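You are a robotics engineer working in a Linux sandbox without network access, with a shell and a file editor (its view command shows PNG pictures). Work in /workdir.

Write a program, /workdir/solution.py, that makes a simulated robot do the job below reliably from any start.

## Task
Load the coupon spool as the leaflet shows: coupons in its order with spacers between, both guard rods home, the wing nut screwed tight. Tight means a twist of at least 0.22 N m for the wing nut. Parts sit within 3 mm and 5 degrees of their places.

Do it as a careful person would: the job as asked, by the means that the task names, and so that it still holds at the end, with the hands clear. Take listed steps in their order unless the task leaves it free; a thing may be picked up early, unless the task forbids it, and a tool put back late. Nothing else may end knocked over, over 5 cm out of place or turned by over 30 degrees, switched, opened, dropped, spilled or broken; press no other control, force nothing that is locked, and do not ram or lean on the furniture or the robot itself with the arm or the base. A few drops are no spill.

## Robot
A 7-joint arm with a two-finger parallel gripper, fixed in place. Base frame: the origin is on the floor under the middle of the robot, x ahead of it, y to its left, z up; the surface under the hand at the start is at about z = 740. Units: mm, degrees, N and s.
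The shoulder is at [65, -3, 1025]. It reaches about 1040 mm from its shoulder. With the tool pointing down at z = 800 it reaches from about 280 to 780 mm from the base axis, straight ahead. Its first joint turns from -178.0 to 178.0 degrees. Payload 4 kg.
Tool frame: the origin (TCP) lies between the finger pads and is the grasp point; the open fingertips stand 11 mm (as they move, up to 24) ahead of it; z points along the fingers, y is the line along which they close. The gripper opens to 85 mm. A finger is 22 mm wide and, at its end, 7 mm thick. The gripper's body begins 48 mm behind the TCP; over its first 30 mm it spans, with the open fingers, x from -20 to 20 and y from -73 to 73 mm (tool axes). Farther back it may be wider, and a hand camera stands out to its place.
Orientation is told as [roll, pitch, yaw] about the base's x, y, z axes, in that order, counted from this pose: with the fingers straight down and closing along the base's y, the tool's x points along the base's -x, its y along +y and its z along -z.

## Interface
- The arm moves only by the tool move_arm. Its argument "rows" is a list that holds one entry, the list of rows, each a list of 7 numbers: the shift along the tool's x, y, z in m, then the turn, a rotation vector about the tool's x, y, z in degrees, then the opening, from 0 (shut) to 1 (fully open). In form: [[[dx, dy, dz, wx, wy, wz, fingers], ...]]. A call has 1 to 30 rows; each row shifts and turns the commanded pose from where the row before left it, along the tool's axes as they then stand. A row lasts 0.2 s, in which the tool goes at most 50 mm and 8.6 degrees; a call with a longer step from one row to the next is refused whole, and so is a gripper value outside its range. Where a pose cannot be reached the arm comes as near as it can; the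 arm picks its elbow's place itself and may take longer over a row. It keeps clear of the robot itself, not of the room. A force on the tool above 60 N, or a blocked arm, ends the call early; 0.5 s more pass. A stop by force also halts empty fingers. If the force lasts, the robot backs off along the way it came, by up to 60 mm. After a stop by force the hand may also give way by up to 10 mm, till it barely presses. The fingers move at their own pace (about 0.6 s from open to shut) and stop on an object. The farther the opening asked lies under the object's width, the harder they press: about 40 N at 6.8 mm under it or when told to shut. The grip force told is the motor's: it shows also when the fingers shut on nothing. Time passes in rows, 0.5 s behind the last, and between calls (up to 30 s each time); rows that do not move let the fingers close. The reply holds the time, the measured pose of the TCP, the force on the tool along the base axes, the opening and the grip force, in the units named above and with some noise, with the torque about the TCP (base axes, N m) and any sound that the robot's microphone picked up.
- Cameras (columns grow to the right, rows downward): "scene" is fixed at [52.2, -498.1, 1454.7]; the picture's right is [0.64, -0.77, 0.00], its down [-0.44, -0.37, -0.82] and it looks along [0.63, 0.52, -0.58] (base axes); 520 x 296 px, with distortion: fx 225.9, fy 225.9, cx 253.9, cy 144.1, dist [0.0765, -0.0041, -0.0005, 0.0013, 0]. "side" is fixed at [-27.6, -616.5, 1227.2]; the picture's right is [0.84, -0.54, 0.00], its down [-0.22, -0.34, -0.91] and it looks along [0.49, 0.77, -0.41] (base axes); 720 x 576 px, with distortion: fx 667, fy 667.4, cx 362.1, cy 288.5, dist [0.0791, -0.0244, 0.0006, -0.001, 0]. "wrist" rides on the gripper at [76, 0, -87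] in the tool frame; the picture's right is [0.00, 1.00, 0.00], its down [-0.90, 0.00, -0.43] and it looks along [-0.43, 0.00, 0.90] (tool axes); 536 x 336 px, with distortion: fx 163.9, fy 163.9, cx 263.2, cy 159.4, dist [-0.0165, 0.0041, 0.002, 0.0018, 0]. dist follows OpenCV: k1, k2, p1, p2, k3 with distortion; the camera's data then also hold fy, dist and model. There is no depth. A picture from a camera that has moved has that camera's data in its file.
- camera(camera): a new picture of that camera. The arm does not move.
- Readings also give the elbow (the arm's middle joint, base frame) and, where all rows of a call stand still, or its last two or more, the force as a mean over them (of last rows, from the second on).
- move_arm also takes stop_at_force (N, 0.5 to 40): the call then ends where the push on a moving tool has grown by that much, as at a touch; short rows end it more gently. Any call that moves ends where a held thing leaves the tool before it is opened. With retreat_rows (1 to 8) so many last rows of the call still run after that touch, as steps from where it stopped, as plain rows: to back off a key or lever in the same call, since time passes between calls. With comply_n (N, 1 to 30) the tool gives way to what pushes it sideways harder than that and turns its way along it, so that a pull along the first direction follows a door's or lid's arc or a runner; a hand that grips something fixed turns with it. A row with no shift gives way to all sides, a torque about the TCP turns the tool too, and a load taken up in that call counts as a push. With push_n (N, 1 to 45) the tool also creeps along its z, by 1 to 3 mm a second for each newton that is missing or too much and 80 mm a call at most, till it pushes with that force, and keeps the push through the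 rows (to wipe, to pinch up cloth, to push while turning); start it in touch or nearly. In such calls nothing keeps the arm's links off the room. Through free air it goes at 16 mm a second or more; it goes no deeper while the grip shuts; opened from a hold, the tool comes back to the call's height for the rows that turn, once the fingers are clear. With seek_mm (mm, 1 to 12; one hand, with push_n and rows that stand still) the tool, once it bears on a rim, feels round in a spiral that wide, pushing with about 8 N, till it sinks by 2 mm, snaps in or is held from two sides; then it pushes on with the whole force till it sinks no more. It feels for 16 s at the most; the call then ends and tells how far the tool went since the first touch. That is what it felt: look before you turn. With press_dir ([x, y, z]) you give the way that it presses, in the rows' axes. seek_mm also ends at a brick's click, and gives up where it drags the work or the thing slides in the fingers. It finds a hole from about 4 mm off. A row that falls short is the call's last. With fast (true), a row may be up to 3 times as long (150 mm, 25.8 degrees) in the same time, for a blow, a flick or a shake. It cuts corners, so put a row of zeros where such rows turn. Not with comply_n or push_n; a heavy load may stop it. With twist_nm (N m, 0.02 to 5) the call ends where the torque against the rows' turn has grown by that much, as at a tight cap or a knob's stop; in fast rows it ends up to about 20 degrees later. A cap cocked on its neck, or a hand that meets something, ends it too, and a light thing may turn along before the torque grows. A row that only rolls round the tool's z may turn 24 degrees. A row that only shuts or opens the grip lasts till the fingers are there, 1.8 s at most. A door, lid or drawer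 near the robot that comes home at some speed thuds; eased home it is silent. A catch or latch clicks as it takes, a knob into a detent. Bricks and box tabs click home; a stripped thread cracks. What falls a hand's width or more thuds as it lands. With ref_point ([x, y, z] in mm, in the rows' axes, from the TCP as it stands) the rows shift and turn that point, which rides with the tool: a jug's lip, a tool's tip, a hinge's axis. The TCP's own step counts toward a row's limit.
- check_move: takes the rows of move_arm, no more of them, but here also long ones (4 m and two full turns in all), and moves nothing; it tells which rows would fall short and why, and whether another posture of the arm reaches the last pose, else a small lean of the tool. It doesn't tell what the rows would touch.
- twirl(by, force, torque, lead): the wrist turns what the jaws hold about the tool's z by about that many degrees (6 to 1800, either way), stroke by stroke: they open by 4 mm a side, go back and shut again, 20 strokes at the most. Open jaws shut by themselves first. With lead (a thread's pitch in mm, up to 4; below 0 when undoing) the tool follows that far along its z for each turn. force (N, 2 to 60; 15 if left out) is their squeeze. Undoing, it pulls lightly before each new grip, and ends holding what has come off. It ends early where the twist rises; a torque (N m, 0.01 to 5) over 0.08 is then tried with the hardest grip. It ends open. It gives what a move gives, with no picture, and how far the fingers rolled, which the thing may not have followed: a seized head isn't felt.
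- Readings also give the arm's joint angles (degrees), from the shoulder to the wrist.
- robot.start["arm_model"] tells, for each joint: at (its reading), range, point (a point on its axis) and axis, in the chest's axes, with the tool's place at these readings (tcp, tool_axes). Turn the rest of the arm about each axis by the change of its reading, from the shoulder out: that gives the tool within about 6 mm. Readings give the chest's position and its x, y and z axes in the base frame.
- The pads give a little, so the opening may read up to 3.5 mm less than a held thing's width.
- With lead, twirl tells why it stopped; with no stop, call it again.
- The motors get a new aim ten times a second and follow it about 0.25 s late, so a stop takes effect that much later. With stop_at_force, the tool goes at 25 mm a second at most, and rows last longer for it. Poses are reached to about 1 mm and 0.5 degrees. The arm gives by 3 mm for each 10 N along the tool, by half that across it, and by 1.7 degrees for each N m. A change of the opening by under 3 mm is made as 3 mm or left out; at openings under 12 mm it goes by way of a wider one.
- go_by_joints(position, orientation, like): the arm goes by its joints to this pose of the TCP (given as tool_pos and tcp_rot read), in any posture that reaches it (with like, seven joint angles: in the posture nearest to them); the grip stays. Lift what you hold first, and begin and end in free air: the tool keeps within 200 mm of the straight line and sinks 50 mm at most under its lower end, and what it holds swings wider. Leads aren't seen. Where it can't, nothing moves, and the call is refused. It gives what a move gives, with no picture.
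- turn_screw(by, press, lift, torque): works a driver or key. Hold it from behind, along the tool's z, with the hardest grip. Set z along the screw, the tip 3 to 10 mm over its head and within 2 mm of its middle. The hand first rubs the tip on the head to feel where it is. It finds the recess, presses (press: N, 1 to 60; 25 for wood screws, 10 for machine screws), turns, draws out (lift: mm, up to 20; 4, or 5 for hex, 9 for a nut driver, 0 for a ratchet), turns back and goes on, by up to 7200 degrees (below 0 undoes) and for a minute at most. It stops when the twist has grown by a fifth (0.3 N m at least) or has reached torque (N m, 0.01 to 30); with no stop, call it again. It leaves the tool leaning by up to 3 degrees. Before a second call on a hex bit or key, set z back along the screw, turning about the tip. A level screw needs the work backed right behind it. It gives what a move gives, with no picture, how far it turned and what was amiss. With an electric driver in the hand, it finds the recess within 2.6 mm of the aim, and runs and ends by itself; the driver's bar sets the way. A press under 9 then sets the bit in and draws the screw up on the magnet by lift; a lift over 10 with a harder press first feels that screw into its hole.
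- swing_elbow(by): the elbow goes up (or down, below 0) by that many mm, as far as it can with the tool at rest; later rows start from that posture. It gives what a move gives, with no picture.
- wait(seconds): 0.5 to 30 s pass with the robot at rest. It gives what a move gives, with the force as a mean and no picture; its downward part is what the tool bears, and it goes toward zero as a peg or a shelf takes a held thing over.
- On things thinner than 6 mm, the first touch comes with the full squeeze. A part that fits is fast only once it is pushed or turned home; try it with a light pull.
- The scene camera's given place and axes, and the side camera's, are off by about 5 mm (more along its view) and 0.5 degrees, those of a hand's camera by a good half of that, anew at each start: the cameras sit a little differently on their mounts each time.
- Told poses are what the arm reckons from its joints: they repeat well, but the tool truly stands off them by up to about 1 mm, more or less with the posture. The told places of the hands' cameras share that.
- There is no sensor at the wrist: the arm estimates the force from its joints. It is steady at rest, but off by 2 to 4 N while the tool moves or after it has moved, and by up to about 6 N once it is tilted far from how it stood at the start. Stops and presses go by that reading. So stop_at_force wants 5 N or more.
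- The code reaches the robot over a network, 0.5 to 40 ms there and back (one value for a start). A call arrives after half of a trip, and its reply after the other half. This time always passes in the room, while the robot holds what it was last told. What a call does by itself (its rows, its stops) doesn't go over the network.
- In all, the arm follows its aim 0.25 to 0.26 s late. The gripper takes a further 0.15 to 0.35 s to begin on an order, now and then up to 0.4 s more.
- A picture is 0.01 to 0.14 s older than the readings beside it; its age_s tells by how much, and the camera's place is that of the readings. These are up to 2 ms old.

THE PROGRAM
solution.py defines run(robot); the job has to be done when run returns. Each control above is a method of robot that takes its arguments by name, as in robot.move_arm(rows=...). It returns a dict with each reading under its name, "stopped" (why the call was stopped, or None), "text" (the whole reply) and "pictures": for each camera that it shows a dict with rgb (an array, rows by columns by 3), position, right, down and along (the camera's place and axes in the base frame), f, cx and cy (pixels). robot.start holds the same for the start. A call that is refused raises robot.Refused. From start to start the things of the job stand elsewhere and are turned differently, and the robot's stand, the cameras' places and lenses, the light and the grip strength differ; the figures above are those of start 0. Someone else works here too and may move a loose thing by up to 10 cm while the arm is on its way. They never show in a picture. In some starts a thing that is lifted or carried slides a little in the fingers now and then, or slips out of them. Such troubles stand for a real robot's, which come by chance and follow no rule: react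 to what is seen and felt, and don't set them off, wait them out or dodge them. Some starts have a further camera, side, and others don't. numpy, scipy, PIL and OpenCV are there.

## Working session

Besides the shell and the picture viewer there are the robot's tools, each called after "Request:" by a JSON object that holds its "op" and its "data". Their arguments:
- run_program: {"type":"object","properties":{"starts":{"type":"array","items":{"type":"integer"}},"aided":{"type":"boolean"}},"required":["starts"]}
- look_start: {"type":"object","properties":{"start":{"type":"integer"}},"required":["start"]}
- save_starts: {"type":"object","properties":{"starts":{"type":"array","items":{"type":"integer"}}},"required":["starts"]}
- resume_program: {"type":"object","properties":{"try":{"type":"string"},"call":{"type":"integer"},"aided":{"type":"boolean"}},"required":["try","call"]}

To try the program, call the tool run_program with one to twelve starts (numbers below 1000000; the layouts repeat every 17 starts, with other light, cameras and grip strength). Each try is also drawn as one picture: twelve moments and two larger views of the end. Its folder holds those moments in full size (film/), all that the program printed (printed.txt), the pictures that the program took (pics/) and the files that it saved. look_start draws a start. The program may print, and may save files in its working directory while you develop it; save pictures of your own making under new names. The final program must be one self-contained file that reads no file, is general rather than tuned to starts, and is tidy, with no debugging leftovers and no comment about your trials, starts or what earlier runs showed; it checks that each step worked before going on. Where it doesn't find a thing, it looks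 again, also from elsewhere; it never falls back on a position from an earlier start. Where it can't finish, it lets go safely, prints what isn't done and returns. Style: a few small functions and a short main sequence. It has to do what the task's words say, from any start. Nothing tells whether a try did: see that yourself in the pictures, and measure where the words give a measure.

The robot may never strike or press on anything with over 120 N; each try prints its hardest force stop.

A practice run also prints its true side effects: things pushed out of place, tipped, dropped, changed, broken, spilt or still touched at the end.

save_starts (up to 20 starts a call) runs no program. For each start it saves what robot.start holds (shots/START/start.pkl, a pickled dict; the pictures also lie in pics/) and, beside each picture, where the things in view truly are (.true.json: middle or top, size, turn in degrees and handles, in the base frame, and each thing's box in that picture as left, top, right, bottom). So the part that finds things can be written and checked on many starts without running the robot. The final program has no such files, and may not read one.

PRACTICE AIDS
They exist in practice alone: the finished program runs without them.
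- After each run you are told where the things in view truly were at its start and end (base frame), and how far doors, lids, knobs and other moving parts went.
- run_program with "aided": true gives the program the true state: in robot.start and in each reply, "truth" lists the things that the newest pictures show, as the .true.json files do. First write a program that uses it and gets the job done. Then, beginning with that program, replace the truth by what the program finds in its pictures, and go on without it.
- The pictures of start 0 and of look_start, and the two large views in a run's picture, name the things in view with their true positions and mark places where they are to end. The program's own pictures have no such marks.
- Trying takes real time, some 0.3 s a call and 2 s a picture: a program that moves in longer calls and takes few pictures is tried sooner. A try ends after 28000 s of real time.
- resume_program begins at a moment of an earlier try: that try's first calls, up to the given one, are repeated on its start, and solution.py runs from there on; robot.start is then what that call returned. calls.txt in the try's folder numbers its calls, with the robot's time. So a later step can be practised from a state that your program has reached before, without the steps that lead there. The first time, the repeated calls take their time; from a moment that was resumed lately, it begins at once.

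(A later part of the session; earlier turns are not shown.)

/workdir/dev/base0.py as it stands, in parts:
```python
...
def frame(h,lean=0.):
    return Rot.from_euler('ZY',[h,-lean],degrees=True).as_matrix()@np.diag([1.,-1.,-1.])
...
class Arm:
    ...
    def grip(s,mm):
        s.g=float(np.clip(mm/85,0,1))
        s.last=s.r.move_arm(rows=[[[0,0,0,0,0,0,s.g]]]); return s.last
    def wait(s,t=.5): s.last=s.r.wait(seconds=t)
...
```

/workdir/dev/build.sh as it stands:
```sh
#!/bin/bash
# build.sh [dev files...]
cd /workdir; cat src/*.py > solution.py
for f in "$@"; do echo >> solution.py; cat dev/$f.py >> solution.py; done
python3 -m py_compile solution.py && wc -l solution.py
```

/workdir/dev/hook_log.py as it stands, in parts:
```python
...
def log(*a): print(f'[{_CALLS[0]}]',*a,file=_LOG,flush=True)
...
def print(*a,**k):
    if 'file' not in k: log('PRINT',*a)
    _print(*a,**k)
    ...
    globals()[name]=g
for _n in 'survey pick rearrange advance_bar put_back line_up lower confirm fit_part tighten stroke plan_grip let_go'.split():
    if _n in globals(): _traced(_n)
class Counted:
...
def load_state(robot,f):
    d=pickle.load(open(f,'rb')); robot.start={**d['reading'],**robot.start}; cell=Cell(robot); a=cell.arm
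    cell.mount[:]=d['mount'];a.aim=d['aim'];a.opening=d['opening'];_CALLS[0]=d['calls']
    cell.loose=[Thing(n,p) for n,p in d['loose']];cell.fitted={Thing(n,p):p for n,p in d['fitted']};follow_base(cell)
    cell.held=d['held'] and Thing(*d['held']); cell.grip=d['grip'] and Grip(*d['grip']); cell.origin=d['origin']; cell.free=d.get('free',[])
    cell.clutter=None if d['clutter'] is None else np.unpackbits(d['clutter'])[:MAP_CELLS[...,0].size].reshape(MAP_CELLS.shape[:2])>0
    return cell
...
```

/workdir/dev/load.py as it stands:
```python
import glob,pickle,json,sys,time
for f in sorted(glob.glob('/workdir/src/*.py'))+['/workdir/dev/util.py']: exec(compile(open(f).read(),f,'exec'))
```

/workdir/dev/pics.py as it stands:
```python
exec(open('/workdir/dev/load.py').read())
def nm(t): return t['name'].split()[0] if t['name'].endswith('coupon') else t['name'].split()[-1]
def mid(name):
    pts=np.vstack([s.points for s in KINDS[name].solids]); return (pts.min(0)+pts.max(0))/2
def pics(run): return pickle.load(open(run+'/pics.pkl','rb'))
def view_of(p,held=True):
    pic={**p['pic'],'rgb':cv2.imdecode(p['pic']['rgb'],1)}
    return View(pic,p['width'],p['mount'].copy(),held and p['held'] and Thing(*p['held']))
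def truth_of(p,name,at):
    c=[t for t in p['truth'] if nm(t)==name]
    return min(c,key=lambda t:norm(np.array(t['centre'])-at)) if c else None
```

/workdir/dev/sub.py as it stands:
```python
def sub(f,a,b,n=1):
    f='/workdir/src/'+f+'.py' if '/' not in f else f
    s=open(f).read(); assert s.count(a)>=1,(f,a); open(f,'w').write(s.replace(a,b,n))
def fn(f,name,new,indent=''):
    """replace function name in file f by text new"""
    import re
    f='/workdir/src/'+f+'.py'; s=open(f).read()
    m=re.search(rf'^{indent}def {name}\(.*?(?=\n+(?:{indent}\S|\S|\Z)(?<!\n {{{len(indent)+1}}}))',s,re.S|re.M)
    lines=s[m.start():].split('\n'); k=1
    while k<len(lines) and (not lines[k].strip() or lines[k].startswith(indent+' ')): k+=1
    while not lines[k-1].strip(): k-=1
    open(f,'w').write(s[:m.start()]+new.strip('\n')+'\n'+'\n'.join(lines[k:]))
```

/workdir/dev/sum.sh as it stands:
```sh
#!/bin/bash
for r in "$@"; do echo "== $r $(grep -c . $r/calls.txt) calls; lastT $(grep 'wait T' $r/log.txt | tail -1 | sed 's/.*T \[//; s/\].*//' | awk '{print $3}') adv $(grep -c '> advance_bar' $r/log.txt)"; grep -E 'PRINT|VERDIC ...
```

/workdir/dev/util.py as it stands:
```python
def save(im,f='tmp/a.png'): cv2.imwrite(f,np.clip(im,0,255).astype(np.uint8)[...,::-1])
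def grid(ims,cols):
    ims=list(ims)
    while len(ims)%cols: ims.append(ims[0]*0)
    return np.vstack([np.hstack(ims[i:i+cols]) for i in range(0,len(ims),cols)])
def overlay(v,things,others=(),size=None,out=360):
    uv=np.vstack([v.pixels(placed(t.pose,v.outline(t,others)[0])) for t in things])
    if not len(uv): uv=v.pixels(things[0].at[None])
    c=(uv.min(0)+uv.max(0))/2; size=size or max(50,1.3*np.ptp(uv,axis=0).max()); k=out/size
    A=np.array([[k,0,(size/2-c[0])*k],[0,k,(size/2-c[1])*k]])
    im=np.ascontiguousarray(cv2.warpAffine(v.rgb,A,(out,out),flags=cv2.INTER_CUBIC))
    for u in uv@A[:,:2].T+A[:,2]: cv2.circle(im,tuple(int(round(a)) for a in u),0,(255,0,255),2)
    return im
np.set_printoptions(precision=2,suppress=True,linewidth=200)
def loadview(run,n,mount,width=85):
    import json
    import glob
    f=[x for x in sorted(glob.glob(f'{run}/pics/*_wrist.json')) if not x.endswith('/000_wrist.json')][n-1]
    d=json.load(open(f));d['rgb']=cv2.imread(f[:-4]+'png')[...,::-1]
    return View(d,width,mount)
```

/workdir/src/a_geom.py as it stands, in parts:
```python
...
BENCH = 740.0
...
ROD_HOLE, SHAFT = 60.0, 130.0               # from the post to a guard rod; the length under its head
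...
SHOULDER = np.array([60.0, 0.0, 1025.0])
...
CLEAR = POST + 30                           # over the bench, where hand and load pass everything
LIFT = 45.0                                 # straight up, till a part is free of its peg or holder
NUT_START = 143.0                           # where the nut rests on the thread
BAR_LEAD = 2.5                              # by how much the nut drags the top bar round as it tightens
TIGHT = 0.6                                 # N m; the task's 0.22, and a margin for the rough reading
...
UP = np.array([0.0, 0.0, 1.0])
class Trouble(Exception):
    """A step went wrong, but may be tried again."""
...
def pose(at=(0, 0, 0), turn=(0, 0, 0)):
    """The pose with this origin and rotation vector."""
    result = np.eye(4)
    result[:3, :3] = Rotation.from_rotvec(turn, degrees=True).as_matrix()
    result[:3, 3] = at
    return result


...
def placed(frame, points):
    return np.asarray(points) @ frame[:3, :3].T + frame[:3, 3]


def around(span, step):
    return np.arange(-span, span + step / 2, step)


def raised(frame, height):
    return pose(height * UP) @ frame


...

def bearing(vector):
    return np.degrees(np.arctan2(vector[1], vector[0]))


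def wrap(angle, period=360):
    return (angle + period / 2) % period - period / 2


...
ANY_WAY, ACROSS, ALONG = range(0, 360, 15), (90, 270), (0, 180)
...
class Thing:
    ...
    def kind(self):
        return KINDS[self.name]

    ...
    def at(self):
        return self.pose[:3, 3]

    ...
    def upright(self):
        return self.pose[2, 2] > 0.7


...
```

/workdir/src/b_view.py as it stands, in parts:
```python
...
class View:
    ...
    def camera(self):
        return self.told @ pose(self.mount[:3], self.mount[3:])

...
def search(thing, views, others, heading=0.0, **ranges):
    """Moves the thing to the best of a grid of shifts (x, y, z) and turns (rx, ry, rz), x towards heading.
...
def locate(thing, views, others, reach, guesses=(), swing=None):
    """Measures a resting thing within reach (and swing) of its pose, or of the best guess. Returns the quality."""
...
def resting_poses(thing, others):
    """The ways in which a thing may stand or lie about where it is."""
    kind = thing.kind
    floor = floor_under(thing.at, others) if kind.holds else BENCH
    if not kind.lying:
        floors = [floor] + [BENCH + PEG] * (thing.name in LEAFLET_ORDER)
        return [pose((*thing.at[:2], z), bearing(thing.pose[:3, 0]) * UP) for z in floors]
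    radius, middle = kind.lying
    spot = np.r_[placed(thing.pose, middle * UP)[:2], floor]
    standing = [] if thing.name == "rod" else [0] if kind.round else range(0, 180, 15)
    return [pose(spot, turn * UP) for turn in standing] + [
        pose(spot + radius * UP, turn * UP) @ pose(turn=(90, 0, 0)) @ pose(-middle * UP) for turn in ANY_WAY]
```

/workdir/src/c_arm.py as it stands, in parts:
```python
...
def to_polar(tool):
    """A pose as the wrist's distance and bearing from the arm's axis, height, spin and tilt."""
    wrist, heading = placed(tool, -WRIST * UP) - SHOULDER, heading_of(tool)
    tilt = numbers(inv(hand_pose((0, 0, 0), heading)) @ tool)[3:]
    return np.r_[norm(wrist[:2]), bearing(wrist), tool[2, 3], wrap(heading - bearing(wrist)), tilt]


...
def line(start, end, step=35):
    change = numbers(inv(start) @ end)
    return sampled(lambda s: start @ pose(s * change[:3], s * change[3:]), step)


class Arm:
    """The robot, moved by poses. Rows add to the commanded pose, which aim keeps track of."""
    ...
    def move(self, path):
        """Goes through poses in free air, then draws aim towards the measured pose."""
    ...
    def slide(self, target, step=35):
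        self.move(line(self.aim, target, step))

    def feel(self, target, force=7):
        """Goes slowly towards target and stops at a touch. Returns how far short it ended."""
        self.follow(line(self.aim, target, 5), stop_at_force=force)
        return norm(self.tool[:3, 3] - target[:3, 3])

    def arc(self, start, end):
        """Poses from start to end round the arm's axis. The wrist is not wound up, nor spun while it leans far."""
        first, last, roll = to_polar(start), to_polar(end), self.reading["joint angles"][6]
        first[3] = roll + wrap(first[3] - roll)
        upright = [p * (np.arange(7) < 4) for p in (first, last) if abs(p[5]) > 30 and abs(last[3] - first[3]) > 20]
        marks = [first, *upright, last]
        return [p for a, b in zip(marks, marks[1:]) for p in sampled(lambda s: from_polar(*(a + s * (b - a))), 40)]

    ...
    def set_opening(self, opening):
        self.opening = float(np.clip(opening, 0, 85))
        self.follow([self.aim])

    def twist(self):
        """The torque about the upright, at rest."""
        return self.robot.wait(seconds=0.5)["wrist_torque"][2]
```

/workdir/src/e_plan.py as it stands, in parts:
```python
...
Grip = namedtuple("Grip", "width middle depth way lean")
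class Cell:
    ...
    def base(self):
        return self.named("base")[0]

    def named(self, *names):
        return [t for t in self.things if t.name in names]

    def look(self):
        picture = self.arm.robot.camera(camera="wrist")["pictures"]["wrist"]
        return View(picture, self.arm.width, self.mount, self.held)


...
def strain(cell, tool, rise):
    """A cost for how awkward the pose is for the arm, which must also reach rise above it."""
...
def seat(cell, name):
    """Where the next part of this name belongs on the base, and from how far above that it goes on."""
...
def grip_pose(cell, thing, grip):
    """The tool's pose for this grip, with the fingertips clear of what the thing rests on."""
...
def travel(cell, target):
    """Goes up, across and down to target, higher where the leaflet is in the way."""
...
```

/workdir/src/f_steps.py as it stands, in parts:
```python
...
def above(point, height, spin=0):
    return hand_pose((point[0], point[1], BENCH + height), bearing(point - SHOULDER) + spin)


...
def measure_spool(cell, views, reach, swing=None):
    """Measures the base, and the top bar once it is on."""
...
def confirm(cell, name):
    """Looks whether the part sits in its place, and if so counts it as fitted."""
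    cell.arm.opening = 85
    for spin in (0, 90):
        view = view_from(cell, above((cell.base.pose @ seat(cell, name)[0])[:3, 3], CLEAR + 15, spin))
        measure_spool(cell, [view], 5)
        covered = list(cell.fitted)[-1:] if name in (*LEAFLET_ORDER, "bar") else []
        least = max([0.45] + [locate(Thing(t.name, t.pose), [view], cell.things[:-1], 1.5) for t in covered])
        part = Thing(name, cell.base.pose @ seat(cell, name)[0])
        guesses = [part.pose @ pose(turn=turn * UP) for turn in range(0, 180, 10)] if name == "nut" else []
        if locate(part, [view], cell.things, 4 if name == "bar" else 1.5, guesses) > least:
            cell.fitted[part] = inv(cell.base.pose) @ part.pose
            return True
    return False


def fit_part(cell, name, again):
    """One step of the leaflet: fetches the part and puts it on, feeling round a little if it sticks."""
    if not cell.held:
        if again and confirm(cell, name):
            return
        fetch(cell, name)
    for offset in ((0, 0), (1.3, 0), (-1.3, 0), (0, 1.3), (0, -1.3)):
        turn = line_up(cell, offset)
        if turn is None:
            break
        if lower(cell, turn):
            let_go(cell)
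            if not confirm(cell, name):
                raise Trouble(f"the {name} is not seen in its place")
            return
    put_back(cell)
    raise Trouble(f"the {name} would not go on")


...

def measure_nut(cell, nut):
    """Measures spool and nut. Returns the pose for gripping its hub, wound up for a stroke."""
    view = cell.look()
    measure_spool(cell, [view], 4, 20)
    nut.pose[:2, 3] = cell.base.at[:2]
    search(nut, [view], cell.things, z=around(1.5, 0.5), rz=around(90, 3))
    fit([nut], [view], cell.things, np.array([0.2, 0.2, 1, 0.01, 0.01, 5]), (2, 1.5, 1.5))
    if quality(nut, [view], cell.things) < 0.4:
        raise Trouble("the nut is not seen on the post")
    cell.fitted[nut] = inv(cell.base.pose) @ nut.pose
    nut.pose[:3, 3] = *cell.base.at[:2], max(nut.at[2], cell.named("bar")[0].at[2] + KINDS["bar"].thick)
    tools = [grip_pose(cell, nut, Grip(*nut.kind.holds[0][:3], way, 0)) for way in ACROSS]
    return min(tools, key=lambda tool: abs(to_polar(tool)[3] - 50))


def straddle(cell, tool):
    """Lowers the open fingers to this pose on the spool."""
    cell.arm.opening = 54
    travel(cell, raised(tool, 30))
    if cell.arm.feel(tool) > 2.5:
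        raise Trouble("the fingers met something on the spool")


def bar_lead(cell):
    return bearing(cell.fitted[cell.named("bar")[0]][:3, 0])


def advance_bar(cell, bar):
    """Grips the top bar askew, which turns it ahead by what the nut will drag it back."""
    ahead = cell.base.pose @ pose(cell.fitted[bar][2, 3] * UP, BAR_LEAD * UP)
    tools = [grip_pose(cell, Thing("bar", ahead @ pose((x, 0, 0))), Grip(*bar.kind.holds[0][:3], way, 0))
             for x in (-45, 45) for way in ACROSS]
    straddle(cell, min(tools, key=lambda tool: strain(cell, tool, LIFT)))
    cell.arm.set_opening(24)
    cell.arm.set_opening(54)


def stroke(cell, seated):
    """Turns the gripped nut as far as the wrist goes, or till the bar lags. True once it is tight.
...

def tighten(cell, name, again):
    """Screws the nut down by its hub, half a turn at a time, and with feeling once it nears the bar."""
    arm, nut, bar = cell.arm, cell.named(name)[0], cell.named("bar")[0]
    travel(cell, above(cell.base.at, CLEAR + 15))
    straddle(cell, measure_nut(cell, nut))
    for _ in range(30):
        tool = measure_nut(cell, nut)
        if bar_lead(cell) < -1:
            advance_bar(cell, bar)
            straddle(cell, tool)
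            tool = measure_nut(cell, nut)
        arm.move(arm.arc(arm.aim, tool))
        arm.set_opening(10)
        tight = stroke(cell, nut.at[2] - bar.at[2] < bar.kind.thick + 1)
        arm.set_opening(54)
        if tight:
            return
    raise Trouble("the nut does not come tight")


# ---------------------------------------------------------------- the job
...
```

```bash
cd /workdir && grep -E '^\[(59[89]|60[0-8])\]' runs/028_start53/log.txt | cut -c1-200; python3 - <<'EOF'
exec(open('dev/pics.py').read())
P=pics('runs/028_start53'); q=[x for x in P if x['call'] in (600,607,646,668)]
save(cv2.resize(grid([view_of(x).rgb for x in q],2),None,fx=1.3,fy=1.3,interpolation=cv2.INTER_CUBIC))
EOF
```

```text
[598]   q base 0.94 at [633.61  20.14 739.99] tilt 0.0 yaw -14.3 err [-0.38  1.14  6.74] true tilt 0 yaw 166.0 
[598]   q bar 0.82 at [633.53  19.87 865.48] tilt 0.0 yaw -15.4 err [-0.47  0.87 -0.51] true tilt 0 yaw -15.0 
[598] < stroke False
[599]     mv 1  [634.1, 20.6, 902.2] [-0.1, 0.1, 81.2] F [0.1, 0.3, -0.5] T -0.16 w 53.4 0.1 j [22, 46, 40, 72, -29, 72, -81] t 846.6 
[600]   q base 0.91 at [633.83  20.36 739.99] tilt 0.0 yaw -14.2 err [-0.17  1.36  6.74] true tilt 0 yaw 166.0 
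[600]   q bar 0.80 at [633.86  19.99 865.47] tilt 0.0 yaw -15.5 err [-0.14  0.99 -0.52] true tilt 0 yaw -16.0 
[600]   q nut 0.75 at [633.82  20.34 874.65] tilt 0.0 yaw 81.5 err [-0.18  1.34 -2.05] true tilt 0 yaw 82.0 
[600] > advance_bar bar
[601]     mv 15  [677.7, 11.3, 920.2] [0.1, 0.0, 168.3] F [0.1, -0.1, -0.6] T -0.16 w 53.4 0.0 j [10, 49, 20, 57, -15, 77, -4] t 850.6 
[602]     mv 7 {'stop_at_force': 7} [677.7, 10.9, 889.7] [0.1, 0.0, 168.3] F [1.3, 0.7, 1.6] T -0.08 w 53.4 0.2 j [10, 50, 21, 60, -17, 73, -3] t 852.5 
[603]     mv 1  [677.7, 11.0, 890.0] [0.1, 0.1, 168.3] F [1.0, -0.9, 1.2] T -0.04 w 32.4 27.7 j [10, 50, 21, 60, -17, 73, -3] t 854.2 
[604]     mv 1  [677.7, 10.9, 890.0] [0.1, 0.1, 168.3] F [1.2, -0.9, 1.2] T -0.05 w 54.2 0.2 j [10, 50, 21, 60, -17, 73, -3] t 855.4 
[605]     mv 17  [633.7, 20.2, 932.2] [0.2, -0.2, -98.6] F [1.1, 0.1, 0.0] T -0.22 w 54.2 0.2 j [2, 41, 1, 68, 0, 71, 80] t 859.3 
[606]     mv 7 {'stop_at_force': 7} [634.0, 20.3, 902.4] [0.2, -0.2, -98.6] F [0.8, 0.2, -0.6] T 0.09 w 54.2 0.1 j [2, 42, 0, 71, 0, 67, 80] t 861.2 
[607]   q base 0.95 at [633.8   19.49 739.99] tilt 0.0 yaw -14.3 err [0.81 0.5  6.74] true tilt 0 yaw 166.0 
[607]   q bar 0.89 at [633.34  19.68 865.47] tilt 0.0 yaw -11.1 err [ 0.35  0.68 -0.52] true tilt 0 yaw -11.0 
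[607]   q nut 0.71 at [633.52  19.51 875.34] tilt 0.0 yaw 71.0 err [ 0.52  0.51 -1.36] true tilt 0 yaw 71.0 
[608]     mv 3  [634.1, 20.0, 902.5] [0.2, -0.1, -108.9] F [-1.0, 0.7, 1.0] T 0.02 w 54.2 0.3 j [3, 42, 3, 71, -2, 67, 70] t 862.7 
```

View /workdir/tmp/a.png

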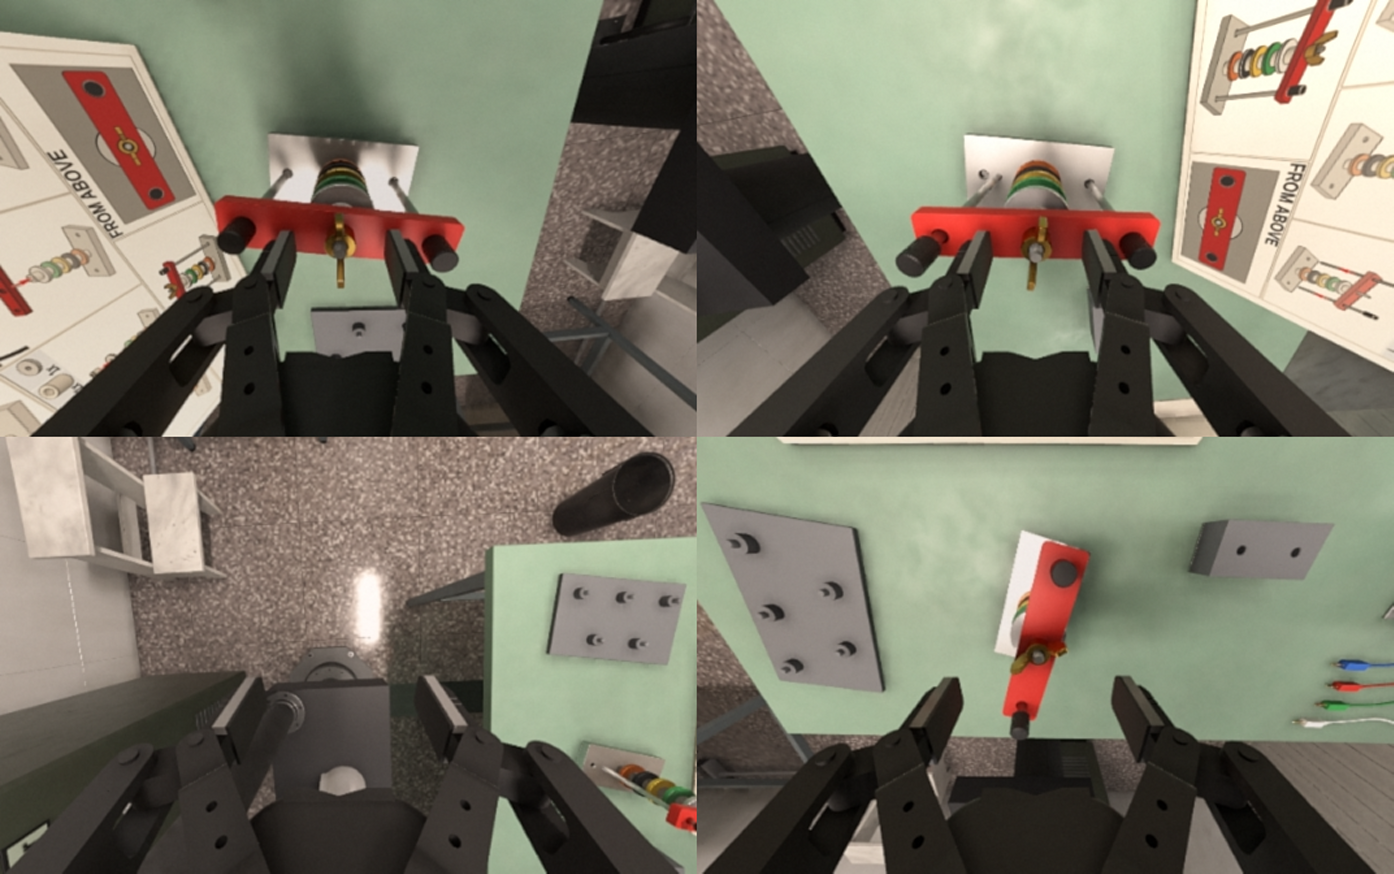

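```bash
cd /workdir && cat > dev/main6.py <<'EOF'
def run(robot):
    robot=Counted(robot)
    cell=load_state(robot,sorted(__import__('glob').glob('/workdir/runs/028_start53/state_6*.pkl'))[0]); arm=cell.arm
    arm.reading=robot.start; arm.aim=arm.tool; arm.opening=54
    p=[p for p in pickle.load(open('/workdir/runs/028_start53/pics.pkl','rb')) if p['call']==607][0]
    T=[Thing(*t) for t in p['things']]; cell.loose=T[:-14]; cell.fitted={t:inv(cell.base.pose)@t.pose for t in T[-14:]}
    f=arm.follow
    def follow(path,**o):
        r=f(path,**o); T=robot.camera(camera='wrist')['truth']
        print(len(path),arm.reading['tool_pos'],arm.reading['tcp_rot'],arm.width,[(t['centre'],t['tilt'],t['yaw']) for t in T if t['name'] in('guard rod','top bar','wing nut')]); return r
    arm.follow=follow
    nut=cell.named('nut')[0]
    tool=min([grip_pose(cell, nut, Grip(*nut.kind.holds[0][:3], way, 0)) for way in ACROSS], key=lambda tool: abs(to_polar(tool)[3] - 50))
    advance_bar(cell,cell.named('bar')[0]); straddle(cell,tool)
EOF
dev/build.sh hook_log main6
```

```text
1315 solution.py
```

Request:
{"op": "resume_program", "data": {"try": "028_start53", "call": 600, "aided": true}}

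```text
start 53: the program ran to its end; ended at 861 s after 12 calls; force stops 0; side effects: none; picture: runs/029_start53/film.png
truly, at the start (base frame, mm): spool base middle [634.0, 19.0, 817.0], turned 166.0 degrees; copper disc coupon middle [565.0, 293.0, 764.0], turned 82.0 degrees; spool spacer middle [445.0, -60.0, 747.0], turned -13.0 degrees; scaled disc coupon middle [701.0, 362.0, 764.0], turned 82.0 degrees; spool spacer middle [493.0, -71.0, 747.0], turned 102.0 degrees; brass disc coupon middle [534.0, 384.0, 764.0], turned 82.0 degrees; spool spacer middle [590.0, -254.0, 747.0], turned 104.0 degrees; coated disc coupon middle [648.0, 282.0, 764.0], turned 82.0 degrees; spool spacer middle [536.0, -113.0, 747.0], turned 85.0 degrees; aluminium disc coupon middle [617.0, 373.0, 764.0], turned 82.0 degrees; spool spacer middle [606.0, -168.0, 747.0], turned 115.0 degrees; top bar middle [444.0, 79.0, 745.0], turned 99.0 degrees; guard rod middle [710.0, -198.0, 818.0], turned 90.0 degrees; guard rod middle [710.0, -258.0, 818.0], turned 90.0 degrees; wing nut middle [646.0, -107.0, 752.0], turned 7.0 degrees
truly, at the end (base frame, mm): spool base middle [634.0, 19.0, 817.0], turned 166.0 degrees; copper disc coupon middle [634.0, 19.0, 773.0], turned 68.0 degrees; spool spacer middle [634.0, 19.0, 783.0], turned -2.0 degrees; scaled disc coupon middle [633.0, 19.0, 792.0], turned 64.0 degrees; spool spacer middle [634.0, 19.0, 802.0], turned 114.0 degrees; brass disc coupon middle [634.0, 19.0, 811.0], turned 33.0 degrees; spool spacer middle [634.0, 19.0, 859.0], turned 163.0 degrees; coated disc coupon middle [634.0, 20.0, 830.0], turned -59.0 degrees; spool spacer middle [633.0, 19.0, 821.0], turned 98.0 degrees; aluminium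 disc coupon middle [633.0, 19.0, 849.0], turned 85.0 degrees; spool spacer middle [634.0, 19.0, 840.0], turned -169.0 degrees; top bar middle [633.0, 20.0, 871.0], turned -12.0 degrees; guard rod middle [692.0, 6.0, 820.0], turned 149.0 degrees; guard rod middle [575.0, 33.0, 820.0], turned 174.0 degrees; wing nut middle [634.0, 19.0, 888.0], turned 84.0 degrees; leaflet middle [896.0, 74.0, 873.0], turned -89.0 degrees
15 [678.4, 10.9, 920.3] [-0.1, -0.1, 168.1] 53.4 [([634.0, 19.0, 871.0], 0, -16.0), ([691.0, 4.0, 820.0], 0, 113.0), ([576.0, 35.0, 820.0], 0, 102.0), ([634.0, 19.0, 888.0], 0, 82.0)]
7 [678.1, 10.7, 890.1] [-0.1, -0.1, 168.1] 53.4 [([634.0, 19.0, 871.0], 0, -16.0), ([691.0, 4.0, 820.0], 0, 113.0), ([576.0, 35.0, 820.0], 0, 102.0), ([634.0, 19.0, 888.0], 0, 82.0)]
1 [678.2, 10.7, 890.4] [0.1, -0.1, 168.2] 32.0 [([633.0, 20.0, 871.0], 0, -12.0), ([692.0, 6.0, 820.0], 1, 149.0), ([575.0, 33.0, 820.0], 0, 174.0), ([634.0, 19.0, 888.0], 0, 84.0)]
1 [678.2, 10.8, 890.4] [0.1, -0.1, 168.2] 54.2 [([633.0, 20.0, 871.0], 0, -12.0), ([692.0, 6.0, 820.0], 1, 149.0), ([575.0, 33.0, 820.0], 0, 174.0), ([634.0, 19.0, 888.0], 0, 84.0)]
17 [634.0, 19.8, 932.9] [0.0, 0.1, -98.5] 54.2 [([633.0, 20.0, 871.0], 0, -12.0), ([692.0, 6.0, 820.0], 1, 149.0), ([575.0, 33.0, 820.0], 0, 174.0), ([634.0, 19.0, 888.0], 0, 84.0)]
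7 [633.3, 20.1, 903.4] [0.0, 0.1, -98.6] 54.2 [([633.0, 20.0, 871.0], 0, -12.0), ([692.0, 6.0, 820.0], 1, 149.0), ([575.0, 33.0, 820.0], 0, 174.0), ([634.0, 19.0, 888.0], 0, 84.0)]
```

```bash
cd /workdir
cat > /tmp/e.py <<'EOF'
exec(open('/workdir/dev/sub.py').read())
fn('f_steps','measure_nut','''
def measure_nut(cell, nut):
    """Measures spool and nut. Returns the pose for gripping its hub, wound up for a stroke."""
    view = cell.look()
    measure_spool(cell, [view], 4, 20)
    if locate(nut, [view], cell.things, 1, every_turn(nut.pose, 6)) < 0.4:
        raise Trouble("the nut is not seen on the post")
    nut.pose[:2, 3] = cell.base.at[:2]
    cell.fitted[nut] = inv(cell.base.pose) @ nut.pose
    tools = [grip_pose(cell, nut, Grip(*nut.kind.holds[0][:3], way, 0)) for way in ACROSS]
    return min(tools, key=lambda tool: abs(to_polar(tool)[3] - 50))
''')
sub('a_geom','''def bearing(''','''def every_turn(frame, step):
    return [frame @ pose(turn=turn * UP) for turn in range(0, 180, step)]


def bearing(''')
sub('f_steps','''[part.pose @ pose(turn=turn * UP) for turn in range(0, 180, 10)] if name''','''every_turn(part.pose, 6) if name''')
sub('b_view','''    standing = [] if thing.name == "rod" else [0] if kind.round else range(0, 180, 15)
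    return [pose(spot, turn * UP) for turn in standing] + [
''','''    return ([] if thing.name == "rod" else every_turn(pose(spot), 180 if kind.round else 15)) + [
''')
fn('f_steps','straddle','''
def straddle(cell, thing, ways):
    """Lowers the open fingers round a part on the spool, closing in the easiest of these ways."""
    tools = [grip_pose(cell, thing, Grip(*thing.kind.holds[0][:3], way, lean)) for way in ways for lean in around(24, 8)]
    descend(cell, min(tools, key=lambda tool: strain(cell, tool, LIFT)))


def descend(cell, tool):
    cell.arm.opening = 54
    travel(cell, raised(tool, 30))
    if cell.arm.feel(tool) > 2.5:
        raise Trouble("the fingers met something on the spool")
''')
fn('f_steps','advance_bar','''
def advance_bar(cell, bar):
    """Pushes the top bar's nearer end ahead with one finger, by what the nut will drag it back."""
    arm, ahead = cell.arm, cell.base.pose @ pose(cell.fitted[bar][2, 3] * UP, BAR_LEAD * UP)
    end = min((ahead @ pose(turn=way * UP) @ pose((ROD_HOLE, 0, 0)) for way in ALONG),
              key=lambda frame: abs(norm((frame[:3, 3] - SHOULDER)[:2]) - 480))
    straddle(cell, Thing("bar", end), ACROSS)
    start = arm.aim
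    arm.slide(pose(end[:3, 1] * (arm.width - bar.kind.size[1]) / 2) @ start, 2)
    arm.slide(start, 5)
''')
fn('f_steps','stroke','''
def stroke(cell, nut, bar):
    """Turns the gripped nut as far as the wrist goes, or till the bar lags. True once it is tight.

    It is also tight when it takes the whole spool round with it, which needs more twist still.
    """
    arm, facing, lag = cell.arm, bearing(cell.base.pose[:3, 0]), min(bar_lead(cell) - 1, -1.3)
    for _ in range(int((to_polar(arm.aim)[3] + 110) / 15)):
        arm.follow(line(arm.aim, arm.aim @ pose(turn=15 * UP)))
        gap = (cell.fitted[nut] - cell.fitted[bar])[2, 3] - bar.kind.thick
        cell.fitted[nut] = cell.fitted[nut] @ pose(-min(gap, PITCH * 15 / 360) * UP, -15 * UP)
        if gap < 1.6 or arm.reading["wrist_torque"][2] > TIGHT / 2:
            if arm.twist() > TIGHT:
                return True
            measure_spool(cell, [cell.look()], 4, 20)
            if wrap(facing - bearing(cell.base.pose[:3, 0])) > 3:
                return True
            if bar_lead(cell) < lag:
                break
    return False
''')
fn('f_steps','tighten','''
def tighten(cell, name, again):
    """Screws the nut down by its hub, half a turn at a time, and with feeling once it nears the bar."""
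    arm, nut, bar = cell.arm, cell.named(name)[0], cell.named("bar")[0]
    travel(cell, above(cell.base.at, CLEAR + 15))
    descend(cell, measure_nut(cell, nut))
    for _ in range(30):
        tool = measure_nut(cell, nut)
        if bar_lead(cell) < -1:
            advance_bar(cell, bar)
            descend(cell, tool)
            tool = measure_nut(cell, nut)
        arm.move(arm.arc(arm.aim, tool))
        arm.set_opening(10)
        tight = arm.width < 24 and stroke(cell, nut, bar)
        arm.set_opening(54)
        if tight:
            return
    raise Trouble("the nut does not come tight")
''')
sub('a_geom','''NUT_START = 143.0                           # where the nut rests on the thread''','''NUT_START, PITCH = 143.0, 1.25               # where the nut rests on the thread; how far a turn takes it''')
sub('f_steps','''def fit_part(''','''def straighten_rod(cell):
    """A rod that fell into the top bar may stand beside its hole in the base; two pinches set it upright."""
    proud = cell.base.pose @ seat(cell, "rod")[0] @ pose(12 * UP)
    if locate(Thing("rod", proud), [cell.look()], cell.things, 6) < 0.5:
        return False
    for ways in (ALONG, ACROSS):
        straddle(cell, Thing("rod", proud), ways)
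        cell.arm.set_opening(13)
        cell.arm.set_opening(30)
    if not confirm(cell, "rod"):
        raise Trouble("the rod does not drop into the base")
    return True


def fit_part(''')
sub('f_steps','''        if again and confirm(cell, name):
''','''        if again and (confirm(cell, name) or name == "rod" and straighten_rod(cell)):
''')
EOF
python3 /tmp/e.py; sed -i "s/for _n in 'survey pick/for _n in 'straighten_rod nudge survey pick/" dev/hook_log.py
cat > dev/hook_drop.py <<'EOF'
# stages a drop at a random row of each carry (test of recovery only)
import random
DROP={'left':0,'rng':None}
HAZARD=globals().get('HAZARD',{})
_fp=fit_part
def fit_part(cell,name,again):
    if DROP['rng'] is None: DROP['rng']=random.Random(str(cell.arm.robot.start['tool_pos'])+str(cell.mount)+str(globals().get('SEED',0)))
    if not again:
        span=HAZARD.get(name,62 if name=='rod' else 38)
        DROP['left']=DROP['rng'].randint(8,span) if span else 0
    r=_fp(cell,name,again)
    log('DONE',name,'again' if again else ''); return r
_follow=Arm.follow
def follow(self,path,**o):
    cell=_CELL[0]
    if cell and cell.held and DROP['left']>0 and len(path)>1 and self.opening<cell.grip.width:
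        if len(path)<DROP['left']+1: DROP['left']=max(1,DROP['left']-len(path))
        else:
            k=DROP['left']; DROP['left']=0
            if k>28: _follow(self,path[:k-5],**o); path=path[k-5:]; k=5
            rows,passed=self.rows(path[:k+1])
            for r in rows[0][max(0,k-1):]: r[6]=(cell.grip.width+8)/85
            self.reading,self.aim=self.robot.move_arm(rows=rows,**o),passed[-1]
            self.opening=cell.grip.width+8; self.reading=self.robot.wait(seconds=1)
            log('PRINT DROP',cell.held.name,'at',self.tool[:3,3].round(),'from base',(self.tool[:2,3]-cell.base.at[:2]).round()); cell.held=None
            raise Trouble('staged')
    return _follow(self,path,**o)
Arm.follow=follow
EOF
dev/build.sh hook_log hook_drop
```

```text
1351 solution.py
```

Request:
{"op": "run_program", "data": {"starts": [61,62,63,64], "aided": true}}

```text
start 61: the program ran to its end; ended at 848 s after 505 calls; force stops 0; side effects: cs spacer3 on the floor; picture: runs/030_start61/film.png
truly, at the start (base frame, mm): spool base middle [417.0, 342.0, 817.0], turned 28.0 degrees; copper disc coupon middle [195.0, 380.0, 764.0], turned 132.0 degrees; spool spacer middle [381.0, 118.0, 747.0], turned 124.0 degrees; scaled disc coupon middle [231.0, 528.0, 764.0], turned 132.0 degrees; spool spacer middle [451.0, 116.0, 747.0], turned 145.0 degrees; brass disc coupon middle [106.0, 415.0, 764.0], turned 132.0 degrees; spool spacer middle [418.0, 74.0, 747.0], turned 136.0 degrees; coated disc coupon middle [257.0, 436.0, 764.0], turned 132.0 degrees; spool spacer middle [497.0, 219.0, 747.0], turned -62.0 degrees; aluminium disc coupon middle [169.0, 472.0, 764.0], turned 132.0 degrees; spool spacer middle [516.0, 177.0, 747.0],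 turned -128.0 degrees; top bar middle [302.0, 205.0, 745.0], turned 81.0 degrees; guard rod middle [643.0, 221.0, 818.0], turned 98.0 degrees; guard rod middle [651.0, 161.0, 818.0], turned 98.0 degrees; wing nut middle [479.0, 274.0, 752.0], turned 37.0 degrees; coupon peg board middle [197.0, 440.0, 754.0], turned -48.0 degrees
truly, at the end (base frame, mm): spool base middle [417.0, 342.0, 817.0], turned 28.0 degrees; copper disc coupon middle [417.0, 343.0, 773.0], turned 114.0 degrees; spool spacer middle [466.0, 342.0, 764.0], turned -173.0 degrees; scaled disc coupon middle [418.0, 343.0, 792.0], turned 84.0 degrees; spool spacer middle [417.0, 342.0, 802.0], turned -139.0 degrees; brass disc coupon middle [418.0, 343.0, 811.0], turned 14.0 degrees; spool spacer middle [417.0, 342.0, 783.0], turned 132.0 degrees; coated disc coupon middle [418.0, 343.0, 830.0], turned -122.0 degrees; spool spacer middle [1135.0, -777.0, 12.0], turned -4.0 degrees; aluminium disc coupon middle [169.0, 472.0, 764.0], turned 132.0 degrees; spool spacer middle [417.0, 343.0, 821.0], turned -109.0 degrees; top bar middle [302.0, 205.0, 745.0], turned 81.0 degrees; guard rod middle [643.0, 221.0, 818.0], turned 98.0 degrees; guard rod middle [651.0, 161.0, 818.0], turned 98.0 degrees; wing nut middle [477.0, 302.0, 748.0], turned -5.0 degrees; leaflet middle [480.0, 605.0, 873.0], turned -38.0 degrees
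Trouble with the copper: staged
Trouble with the spacer: staged
Trouble with the scaled: staged
Trouble with the spacer: staged
Trouble with the brass: staged
Trouble with the spacer: staged
Trouble with the coated: staged
Trouble with the spacer: staged
Trouble with the spacer: there is no way to grip the spacer
Trouble with the spacer: there is no way to grip the spacer
Trouble with the spacer: there is no way to grip the spacer
Trouble with the spacer: there is no way to grip the spacer
Trouble with the spacer: there is no way to grip the spacer
Not done: spacer, aluminium, spacer, bar, rod, rod, nut, tightening; the spacer could not be done.

start 62: the program ran to its end; ended at 1232 s after 750 calls; force stops 0; side effects: none; picture: runs/030_start62/film.png
truly, at the start (base frame, mm): spool base middle [384.0, 365.0, 817.0], turned -76.0 degrees; copper disc coupon middle [210.0, 425.0, 764.0], turned 136.0 degrees; spool spacer middle [354.0, 140.0, 747.0], turned 142.0 degrees; scaled disc coupon middle [236.0, 575.0, 764.0], turned 136.0 degrees; spool spacer middle [385.0, 112.0, 747.0], turned 134.0 degrees; brass disc coupon middle [119.0, 454.0, 764.0], turned 136.0 degrees; spool spacer middle [493.0, 92.0, 747.0], turned -62.0 degrees; coated disc coupon middle [269.0, 485.0, 764.0], turned 136.0 degrees; spool spacer middle [403.0, 195.0, 747.0], turned 142.0 degrees; aluminium disc coupon middle [177.0, 514.0, 764.0], turned 136.0 degrees; spool spacer middle [443.0, 118.0, 747.0], turned 140.0 degrees; top bar middle [290.0, 286.0, 745.0], turned 134.0 degrees; guard rod middle [547.0, 173.0, 818.0], turned 141.0 degrees; guard rod middle [594.0, 136.0, 818.0], turned 141.0 degrees; wing nut middle [485.0, 290.0, 752.0],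 turned 62.0 degrees; coupon peg board middle [208.0, 485.0, 754.0], turned -44.0 degrees
truly, at the end (base frame, mm): spool base middle [384.0, 365.0, 817.0], turned -76.0 degrees; copper disc coupon middle [384.0, 365.0, 773.0], turned 84.0 degrees; spool spacer middle [384.0, 365.0, 859.0], turned 170.0 degrees; scaled disc coupon middle [383.0, 365.0, 792.0], turned 133.0 degrees; spool spacer middle [383.0, 365.0, 783.0], turned -180.0 degrees; brass disc coupon middle [384.0, 366.0, 811.0], turned 160.0 degrees; spool spacer middle [384.0, 365.0, 840.0], turned -144.0 degrees; coated disc coupon middle [383.0, 366.0, 830.0], turned 29.0 degrees; spool spacer middle [383.0, 365.0, 802.0], turned 133.0 degrees; aluminium disc coupon middle [384.0, 365.0, 849.0], turned 152.0 degrees; spool spacer middle [383.0, 365.0, 821.0], turned 148.0 degrees; top bar middle [240.0, 421.0, 755.0], turned 92.0 degrees; guard rod middle [547.0, 173.0, 818.0], turned 141.0 degrees; guard rod middle [594.0, 136.0, 818.0], turned 141.0 degrees; wing nut middle [485.0, 290.0, 752.0], turned 62.0 degrees; coupon peg board middle [205.0, 484.0, 754.0], turned -45.0 degrees
Trouble with the copper: staged
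Trouble with the copper: the copper was not found
Trouble with the spacer: the spacer is not where it was
Trouble with the spacer: staged
Trouble with the scaled: staged
Trouble with the spacer: staged
Trouble with the brass: staged
Trouble with the spacer: staged
Trouble with the coated: staged
Trouble with the spacer: staged
Trouble with the aluminium: staged
Trouble with the aluminium: the arm was stopped: out of reach
Trouble with the spacer: staged
Trouble with the bar: staged
Trouble with the bar: the fingers met something beside the bar
Trouble with the bar: the fingers met something beside the bar
Trouble with the bar: the fingers met something beside the bar
Trouble with the bar: the fingers met something beside the bar
Trouble with the bar: the fingers met something beside the bar
Not done: bar, rod, rod, nut, tightening; the bar could not be done.

start 63: the program ran to its end; ended at 918 s after 567 calls; force stops 0; side effects: none; picture: runs/030_start63/film.png
truly, at the start (base frame, mm): spool base middle [501.0, 475.0, 817.0], turned 30.0 degrees; copper disc coupon middle [259.0, 564.0, 764.0], turned 120.0 degrees; spool spacer middle [522.0, 353.0, 747.0], turned -21.0 degrees; scaled disc coupon middle [324.0, 702.0, 764.0], turned 120.0 degrees; spool spacer middle [475.0, 201.0, 747.0], turned 157.0 degrees; brass disc coupon middle [179.0, 617.0, 764.0], turned 120.0 degrees; spool spacer middle [636.0, 204.0, 747.0], turned 149.0 degrees; coated disc coupon middle [331.0, 606.0, 764.0], turned 120.0 degrees; spool spacer middle [457.0, 248.0, 747.0], turned 156.0 degrees; aluminium disc coupon middle [252.0, 659.0, 764.0], turned 120.0 degrees; spool spacer middle [549.0, 234.0, 747.0], turned 154.0 degrees; top bar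 middle [339.0, 349.0, 745.0], turned 139.0 degrees; guard rod middle [643.0, 356.0, 818.0], turned 109.0 degrees; guard rod middle [662.0, 299.0, 818.0], turned 109.0 degrees; wing nut middle [540.0, 296.0, 752.0], turned 27.0 degrees
truly, at the end (base frame, mm): spool base middle [431.0, 546.0, 817.0], turned 22.0 degrees; copper disc coupon middle [431.0, 546.0, 773.0], turned 132.0 degrees; spool spacer middle [432.0, 546.0, 840.0], turned 84.0 degrees; scaled disc coupon middle [431.0, 545.0, 792.0], turned 125.0 degrees; spool spacer middle [431.0, 546.0, 802.0], turned -116.0 degrees; brass disc coupon middle [431.0, 547.0, 811.0], turned 164.0 degrees; spool spacer middle [636.0, 204.0, 747.0], turned 149.0 degrees; coated disc coupon middle [431.0, 546.0, 830.0], turned 128.0 degrees; spool spacer middle [431.0, 546.0, 783.0], turned -158.0 degrees; aluminium disc coupon middle [380.0, 555.0, 759.0], turned 111.0 degrees; spool spacer middle [431.0, 546.0, 821.0], turned 58.0 degrees; top bar middle [339.0, 349.0, 745.0], turned 139.0 degrees; guard rod middle [643.0, 356.0, 818.0], turned 109.0 degrees; guard rod middle [662.0, 299.0, 818.0], turned 109.0 degrees; wing nut middle [540.0, 296.0, 752.0], turned 27.0 degrees; leaflet middle [571.0, 723.0, 873.0], turned -46.0 degrees
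Trouble with the copper: the base is not where it was
Trouble with the copper: staged
Trouble with the spacer: staged
Trouble with the scaled: staged
Trouble with the spacer: staged
Trouble with the brass: staged
Trouble with the spacer: staged
Trouble with the coated: staged
Trouble with the spacer: staged
Trouble with the aluminium: staged
Trouble with the aluminium: the aluminium was not found
Trouble with the aluminium: the aluminium was not found
Trouble with the aluminium: the aluminium was not found
Trouble with the aluminium: the aluminium was not found
Trouble with the aluminium: the aluminium was not found
Not done: aluminium, spacer, bar, rod, rod, nut, tightening; the aluminium could not be done.

start 64: the program ran to its end; ended at 777 s after 439 calls; force stops 0; side effects: cs brass was dropped, not set down; cs copper was dropped, not set down; cs coated was dropped, not set down; picture: runs/030_start64/film.png
truly, at the start (base frame, mm): spool base middle [523.0, -38.0, 817.0], turned 126.0 degrees; copper disc coupon middle [402.0, 147.0, 764.0], turned 107.0 degrees; spool spacer middle [443.0, -162.0, 747.0], turned -92.0 degrees; scaled disc coupon middle [497.0, 266.0, 764.0], turned 107.0 degrees; spool spacer middle [255.0, -169.0, 747.0], turned 92.0 degrees; brass disc coupon middle [336.0, 216.0, 764.0], turned 107.0 degrees; spool spacer middle [281.0, -222.0, 747.0], turned 57.0 degrees; coated disc coupon middle [482.0, 172.0, 764.0], turned 107.0 degrees; spool spacer middle [370.0, -164.0, 747.0], turned 128.0 degrees; aluminium disc coupon middle [417.0, 241.0, 764.0], turned 107.0 degrees; spool spacer middle [448.0, -218.0, 747.0], turned 165.0 degrees; top bar middle [318.0, -53.0, 745.0], turned 73.0 degrees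; guard rod middle [611.0, -290.0, 818.0], turned 53.0 degrees; guard rod middle [574.0, -338.0, 818.0], turned 53.0 degrees; wing nut middle [539.0, -222.0, 752.0], turned 5.0 degrees; coupon peg board middle [429.0, 200.0, 754.0], turned -73.0 degrees
truly, at the end (base frame, mm): spool base middle [523.0, -38.0, 817.0], turned 126.0 degrees; copper disc coupon middle [523.0, -38.0, 773.0], turned 64.0 degrees; spool spacer middle [523.0, -38.0, 821.0], turned 21.0 degrees; scaled disc coupon middle [523.0, -38.0, 792.0], turned 42.0 degrees; spool spacer middle [523.0, -37.0, 783.0], turned -155.0 degrees; brass disc coupon middle [523.0, -38.0, 811.0], turned 22.0 degrees; spool spacer middle [523.0, -38.0, 802.0], turned 139.0 degrees; coated disc coupon middle [575.0, -52.0, 759.0], turned 172.0 degrees; spool spacer middle [518.0, -74.0, 764.0], turned 180.0 degrees; aluminium disc coupon middle [417.0, 241.0, 764.0], turned 107.0 degrees; spool spacer middle [448.0, -218.0, 747.0], turned 165.0 degrees; top bar middle [318.0, -53.0, 745.0], turned 73.0 degrees; guard rod middle [611.0, -290.0, 818.0], turned 53.0 degrees; guard rod middle [574.0, -338.0, 818.0], turned 53.0 degrees; wing nut middle [539.0, -222.0, 752.0], turned 5.0 degrees; leaflet middle [802.0, 38.0, 873.0], turned -87.0 degrees
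Trouble with the copper: staged
Trouble with the spacer: staged
Trouble with the scaled: staged
Trouble with the spacer: staged
Trouble with the brass: staged
Trouble with the spacer: staged
Trouble with the coated: staged
Trouble with the coated: the coated was not found
Trouble with the coated: the coated was not found
Trouble with the coated: the coated was not found
Trouble with the coated: the coated was not found
Trouble with the coated: the coated was not found
Not done: coated, spacer, aluminium, spacer, bar, rod, rod, nut, tightening; the coated could not be done.
```

```bash
cd /workdir && cat > dev/drops.py <<'EOF'
# drops.py RUN... : where each dropped part came to rest
exec(open('dev/pics.py').read())
import re
for run in sys.argv[1:]:
    P=pics(run); L=open(run+'/log.txt').read(); out=[]
    for m in re.finditer(r'\[(\d+)\] PRINT DROP (\w+) at \[(.*?)\] from base \[(.*?)\]',L):
        c,n,at=int(m.group(1)),m.group(2),np.array(m.group(3).split(),float)
        def state(ps):
            S={}
            for p in ps:
                for t in p['truth']:
                    if nm(t) in(n,'base'): S[(nm(t),)+tuple(np.round(np.array(t['centre'])/[6,6,4]))]=t
            return list(S.values())
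        before=state([p for p in P if p['call']<c][-40:]); after=state([p for p in P if p['call']>c][:9])
        new=[t for t in after if nm(t)==n and (n not in('spacer','rod') or all(norm(np.subtract(t['centre'],b['centre']))>4 for b in before if nm(b)==n))]
        b=[t for t in after if nm(t)=='base'][-1]; F=inv(pose((*b['centre'][:2],BENCH),b['yaw']*UP))
        s=f'{c}:{n[:3]} h{at[2]-740:.0f} b{norm(np.array(m.group(4).split(),float)):.0f}->'
        if new: t=new[-1]; q=placed(F,t['centre']); s+=f'd{norm((t["centre"]-at)[:2]):.0f} z{q[2]:.0f} t{t["tilt"]}'+(f' @{q[0]:.0f},{q[1]:.0f}' if norm(q[:2])<130 else '')
        out.append(s)
    print(run[5:],' | '.join(out))
EOF
dev/build.sh > /dev/null; python3 dev/drops.py runs/030_*
```

```text
030_start61 46:cop h176 b1->d1 z33 t0 @0,1 | 79:spa h211 b50->d2 z24 t0 @43,-23 | 139:sca h176 b0->d1 z52 t0 @1,0 | 179:spa h166 b1->d2 z62 t0 @0,0 | 213:bra h208 b116->d17 z2 t180 @-27,98 | 278:spa h157 b1->d1 z81 t0 @0,1 | 311:coa h208 b29->d131 z2 t0 | 369:spa h210 b96->d1238 z-728 t90
030_start62 40:cop h208 b50->d14 z19 t0 @25,-38 | 152:spa h211 b107->d131 z7 t180 @54,71 | 213:sca h147 b2->d2 z52 t0 @-0,-1 | 252:spa h166 b1->d2 z62 t0 @-0,-1 | 292:bra h156 b0->d1 z71 t0 @-1,0 | 331:spa h176 b1->d2 z81 t0 @-0,-1 | 371:coa h157 b0->d1 z90 t0 @-1,-1 | 405:spa h210 b283->d28 z7 t0 | 464:alu h207 b238->d47 z12 t180 | 521:spa h211 b69->d106 z7 t180 | 581:bar h210 b53->d135 z15 t180
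030_start63 70:cop h179 b1->d2 z33 t0 @0,0 | 104:spa h211 b261->d110 z7 t180 | 166:sca h127 b1->d1 z52 t0 @-0,-1 | 205:spa h147 b1->d0 z62 t180 @0,0 | 245:bra h137 b1->d2 z71 t0 @0,0 | 278:spa h211 b120->d84 z7 t0 | 337:coa h198 b25->d133 z2 t0 | 400:spa h167 b1->d1 z100 t0 @0,0 | 434:alu h208 b31->d21 z19 t180 @-44,27
030_start64 43:cop h179 b1->d2 z33 t0 @-0,0 | 82:spa h187 b2->d2 z43 t0 @-0,0 | 122:sca h132 b1->d1 z52 t0 @-1,-1 | 159:spa h202 b1->d0 z62 t0 @-1,1 | 193:bra h208 b51->d83 z2 t0 @-2,-117 | 249:spa h210 b51->d16 z24 t0 @-26,25 | 304:coa h207 b50->d13 z19 t0 @-42,-34
```

```bash
cd /workdir && grep -E '^\[(60[6-9]|61[0-9]|64[0-3])\]' runs/030_start62/log.txt | sed 's/ j \[[^]]*\]//' | cut -c1-190 | grep -v 'q base\|q holder' | head -16; python3 - <<'EOF'
exec(open('dev/pics.py').read())
def g(run,c): 
    P=pics(run); return view_of(min(P,key=lambda p:abs(p['call']-c))).rgb
save(cv2.resize(grid([g('runs/030_start62',612),g('runs/030_start61',500),g('runs/030_start63',563),g('runs/030_start64',435)],2),None,fx=1.3,fy=1.3,interpolation=cv2.INTER_CUBIC))
EOF
```

```text
[606]     mv 16  [384.6, 365.5, 940.0] [0.1, 0.0, -41.6] F [0.6, 0.1, -1.2] T 0.05 w 84.8 0.0 t 1004.2 
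[607]   q spacer 0.90 at [384.57 365.21 851.5 ] tilt 0.0 yaw -75.9 err [ 0.57  0.21 -0.49] true tilt 180 yaw 170.0 
[607]   q bar 0.20 at [382.5  362.22 865.5 ] tilt 0.0 yaw -72.7 err [138.5  -58.78 115.51] true tilt 180 yaw 93.0 
[607] < confirm False
[607] > pick bar
[607] > plan_grip bar
[607] < plan_grip Grip(width=32, middle=5, depth=3.5, way=90, lean=0)
[608]     mv 10  [245.0, 422.5, 940.9] [0.0, 0.0, -87.7] F [1.1, 1.0, 0.6] T 0.07 w 72.0 0.0 t 1007.9 
[609]   q bar 1.00 at [244.96 421.24 748.  ] tilt 0.0 yaw -87.5 err [ 0.96  0.24 -1.99] true tilt 180 yaw 93.0 
[610]     mv 5  [245.0, 421.3, 804.8] [0.0, 0.0, -87.7] F [0.4, 0.4, -0.5] T 0.01 w 48.0 0.0 t 1009.6 
[611]   q bar 0.87 at [245.07 421.06 748.  ] tilt 0.0 yaw -87.6 err [ 1.07  0.06 -1.99] true tilt 180 yaw 93.0 
[612]     mv 2  [245.2, 421.8, 800.6] [0.0, 0.0, -87.7] F [0.2, 0.4, 0.0] T -0.01 w 48.0 0.0 t 1010.6 
[613]     mv 7 {'stop_at_force': 7} [246.6, 421.3, 784.3] [-0.1, 0.0, -87.7] F [1.5, -0.7, 1.1] T 0.04 w 47.6 0.0 t 1012.2 STOP stopped in row 6: the force on the tool changed by as much as 
[613] PRINT Trouble with the bar: the fingers met something beside the bar
[613] > survey 2
[614]     mv 14  [108.2, 301.8, 1059.8] [0.1, 20.1, -98.9] F [1.3, 1.4, 0.2] T -0.01 w 85.2 0.1 t 1015.5 
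```

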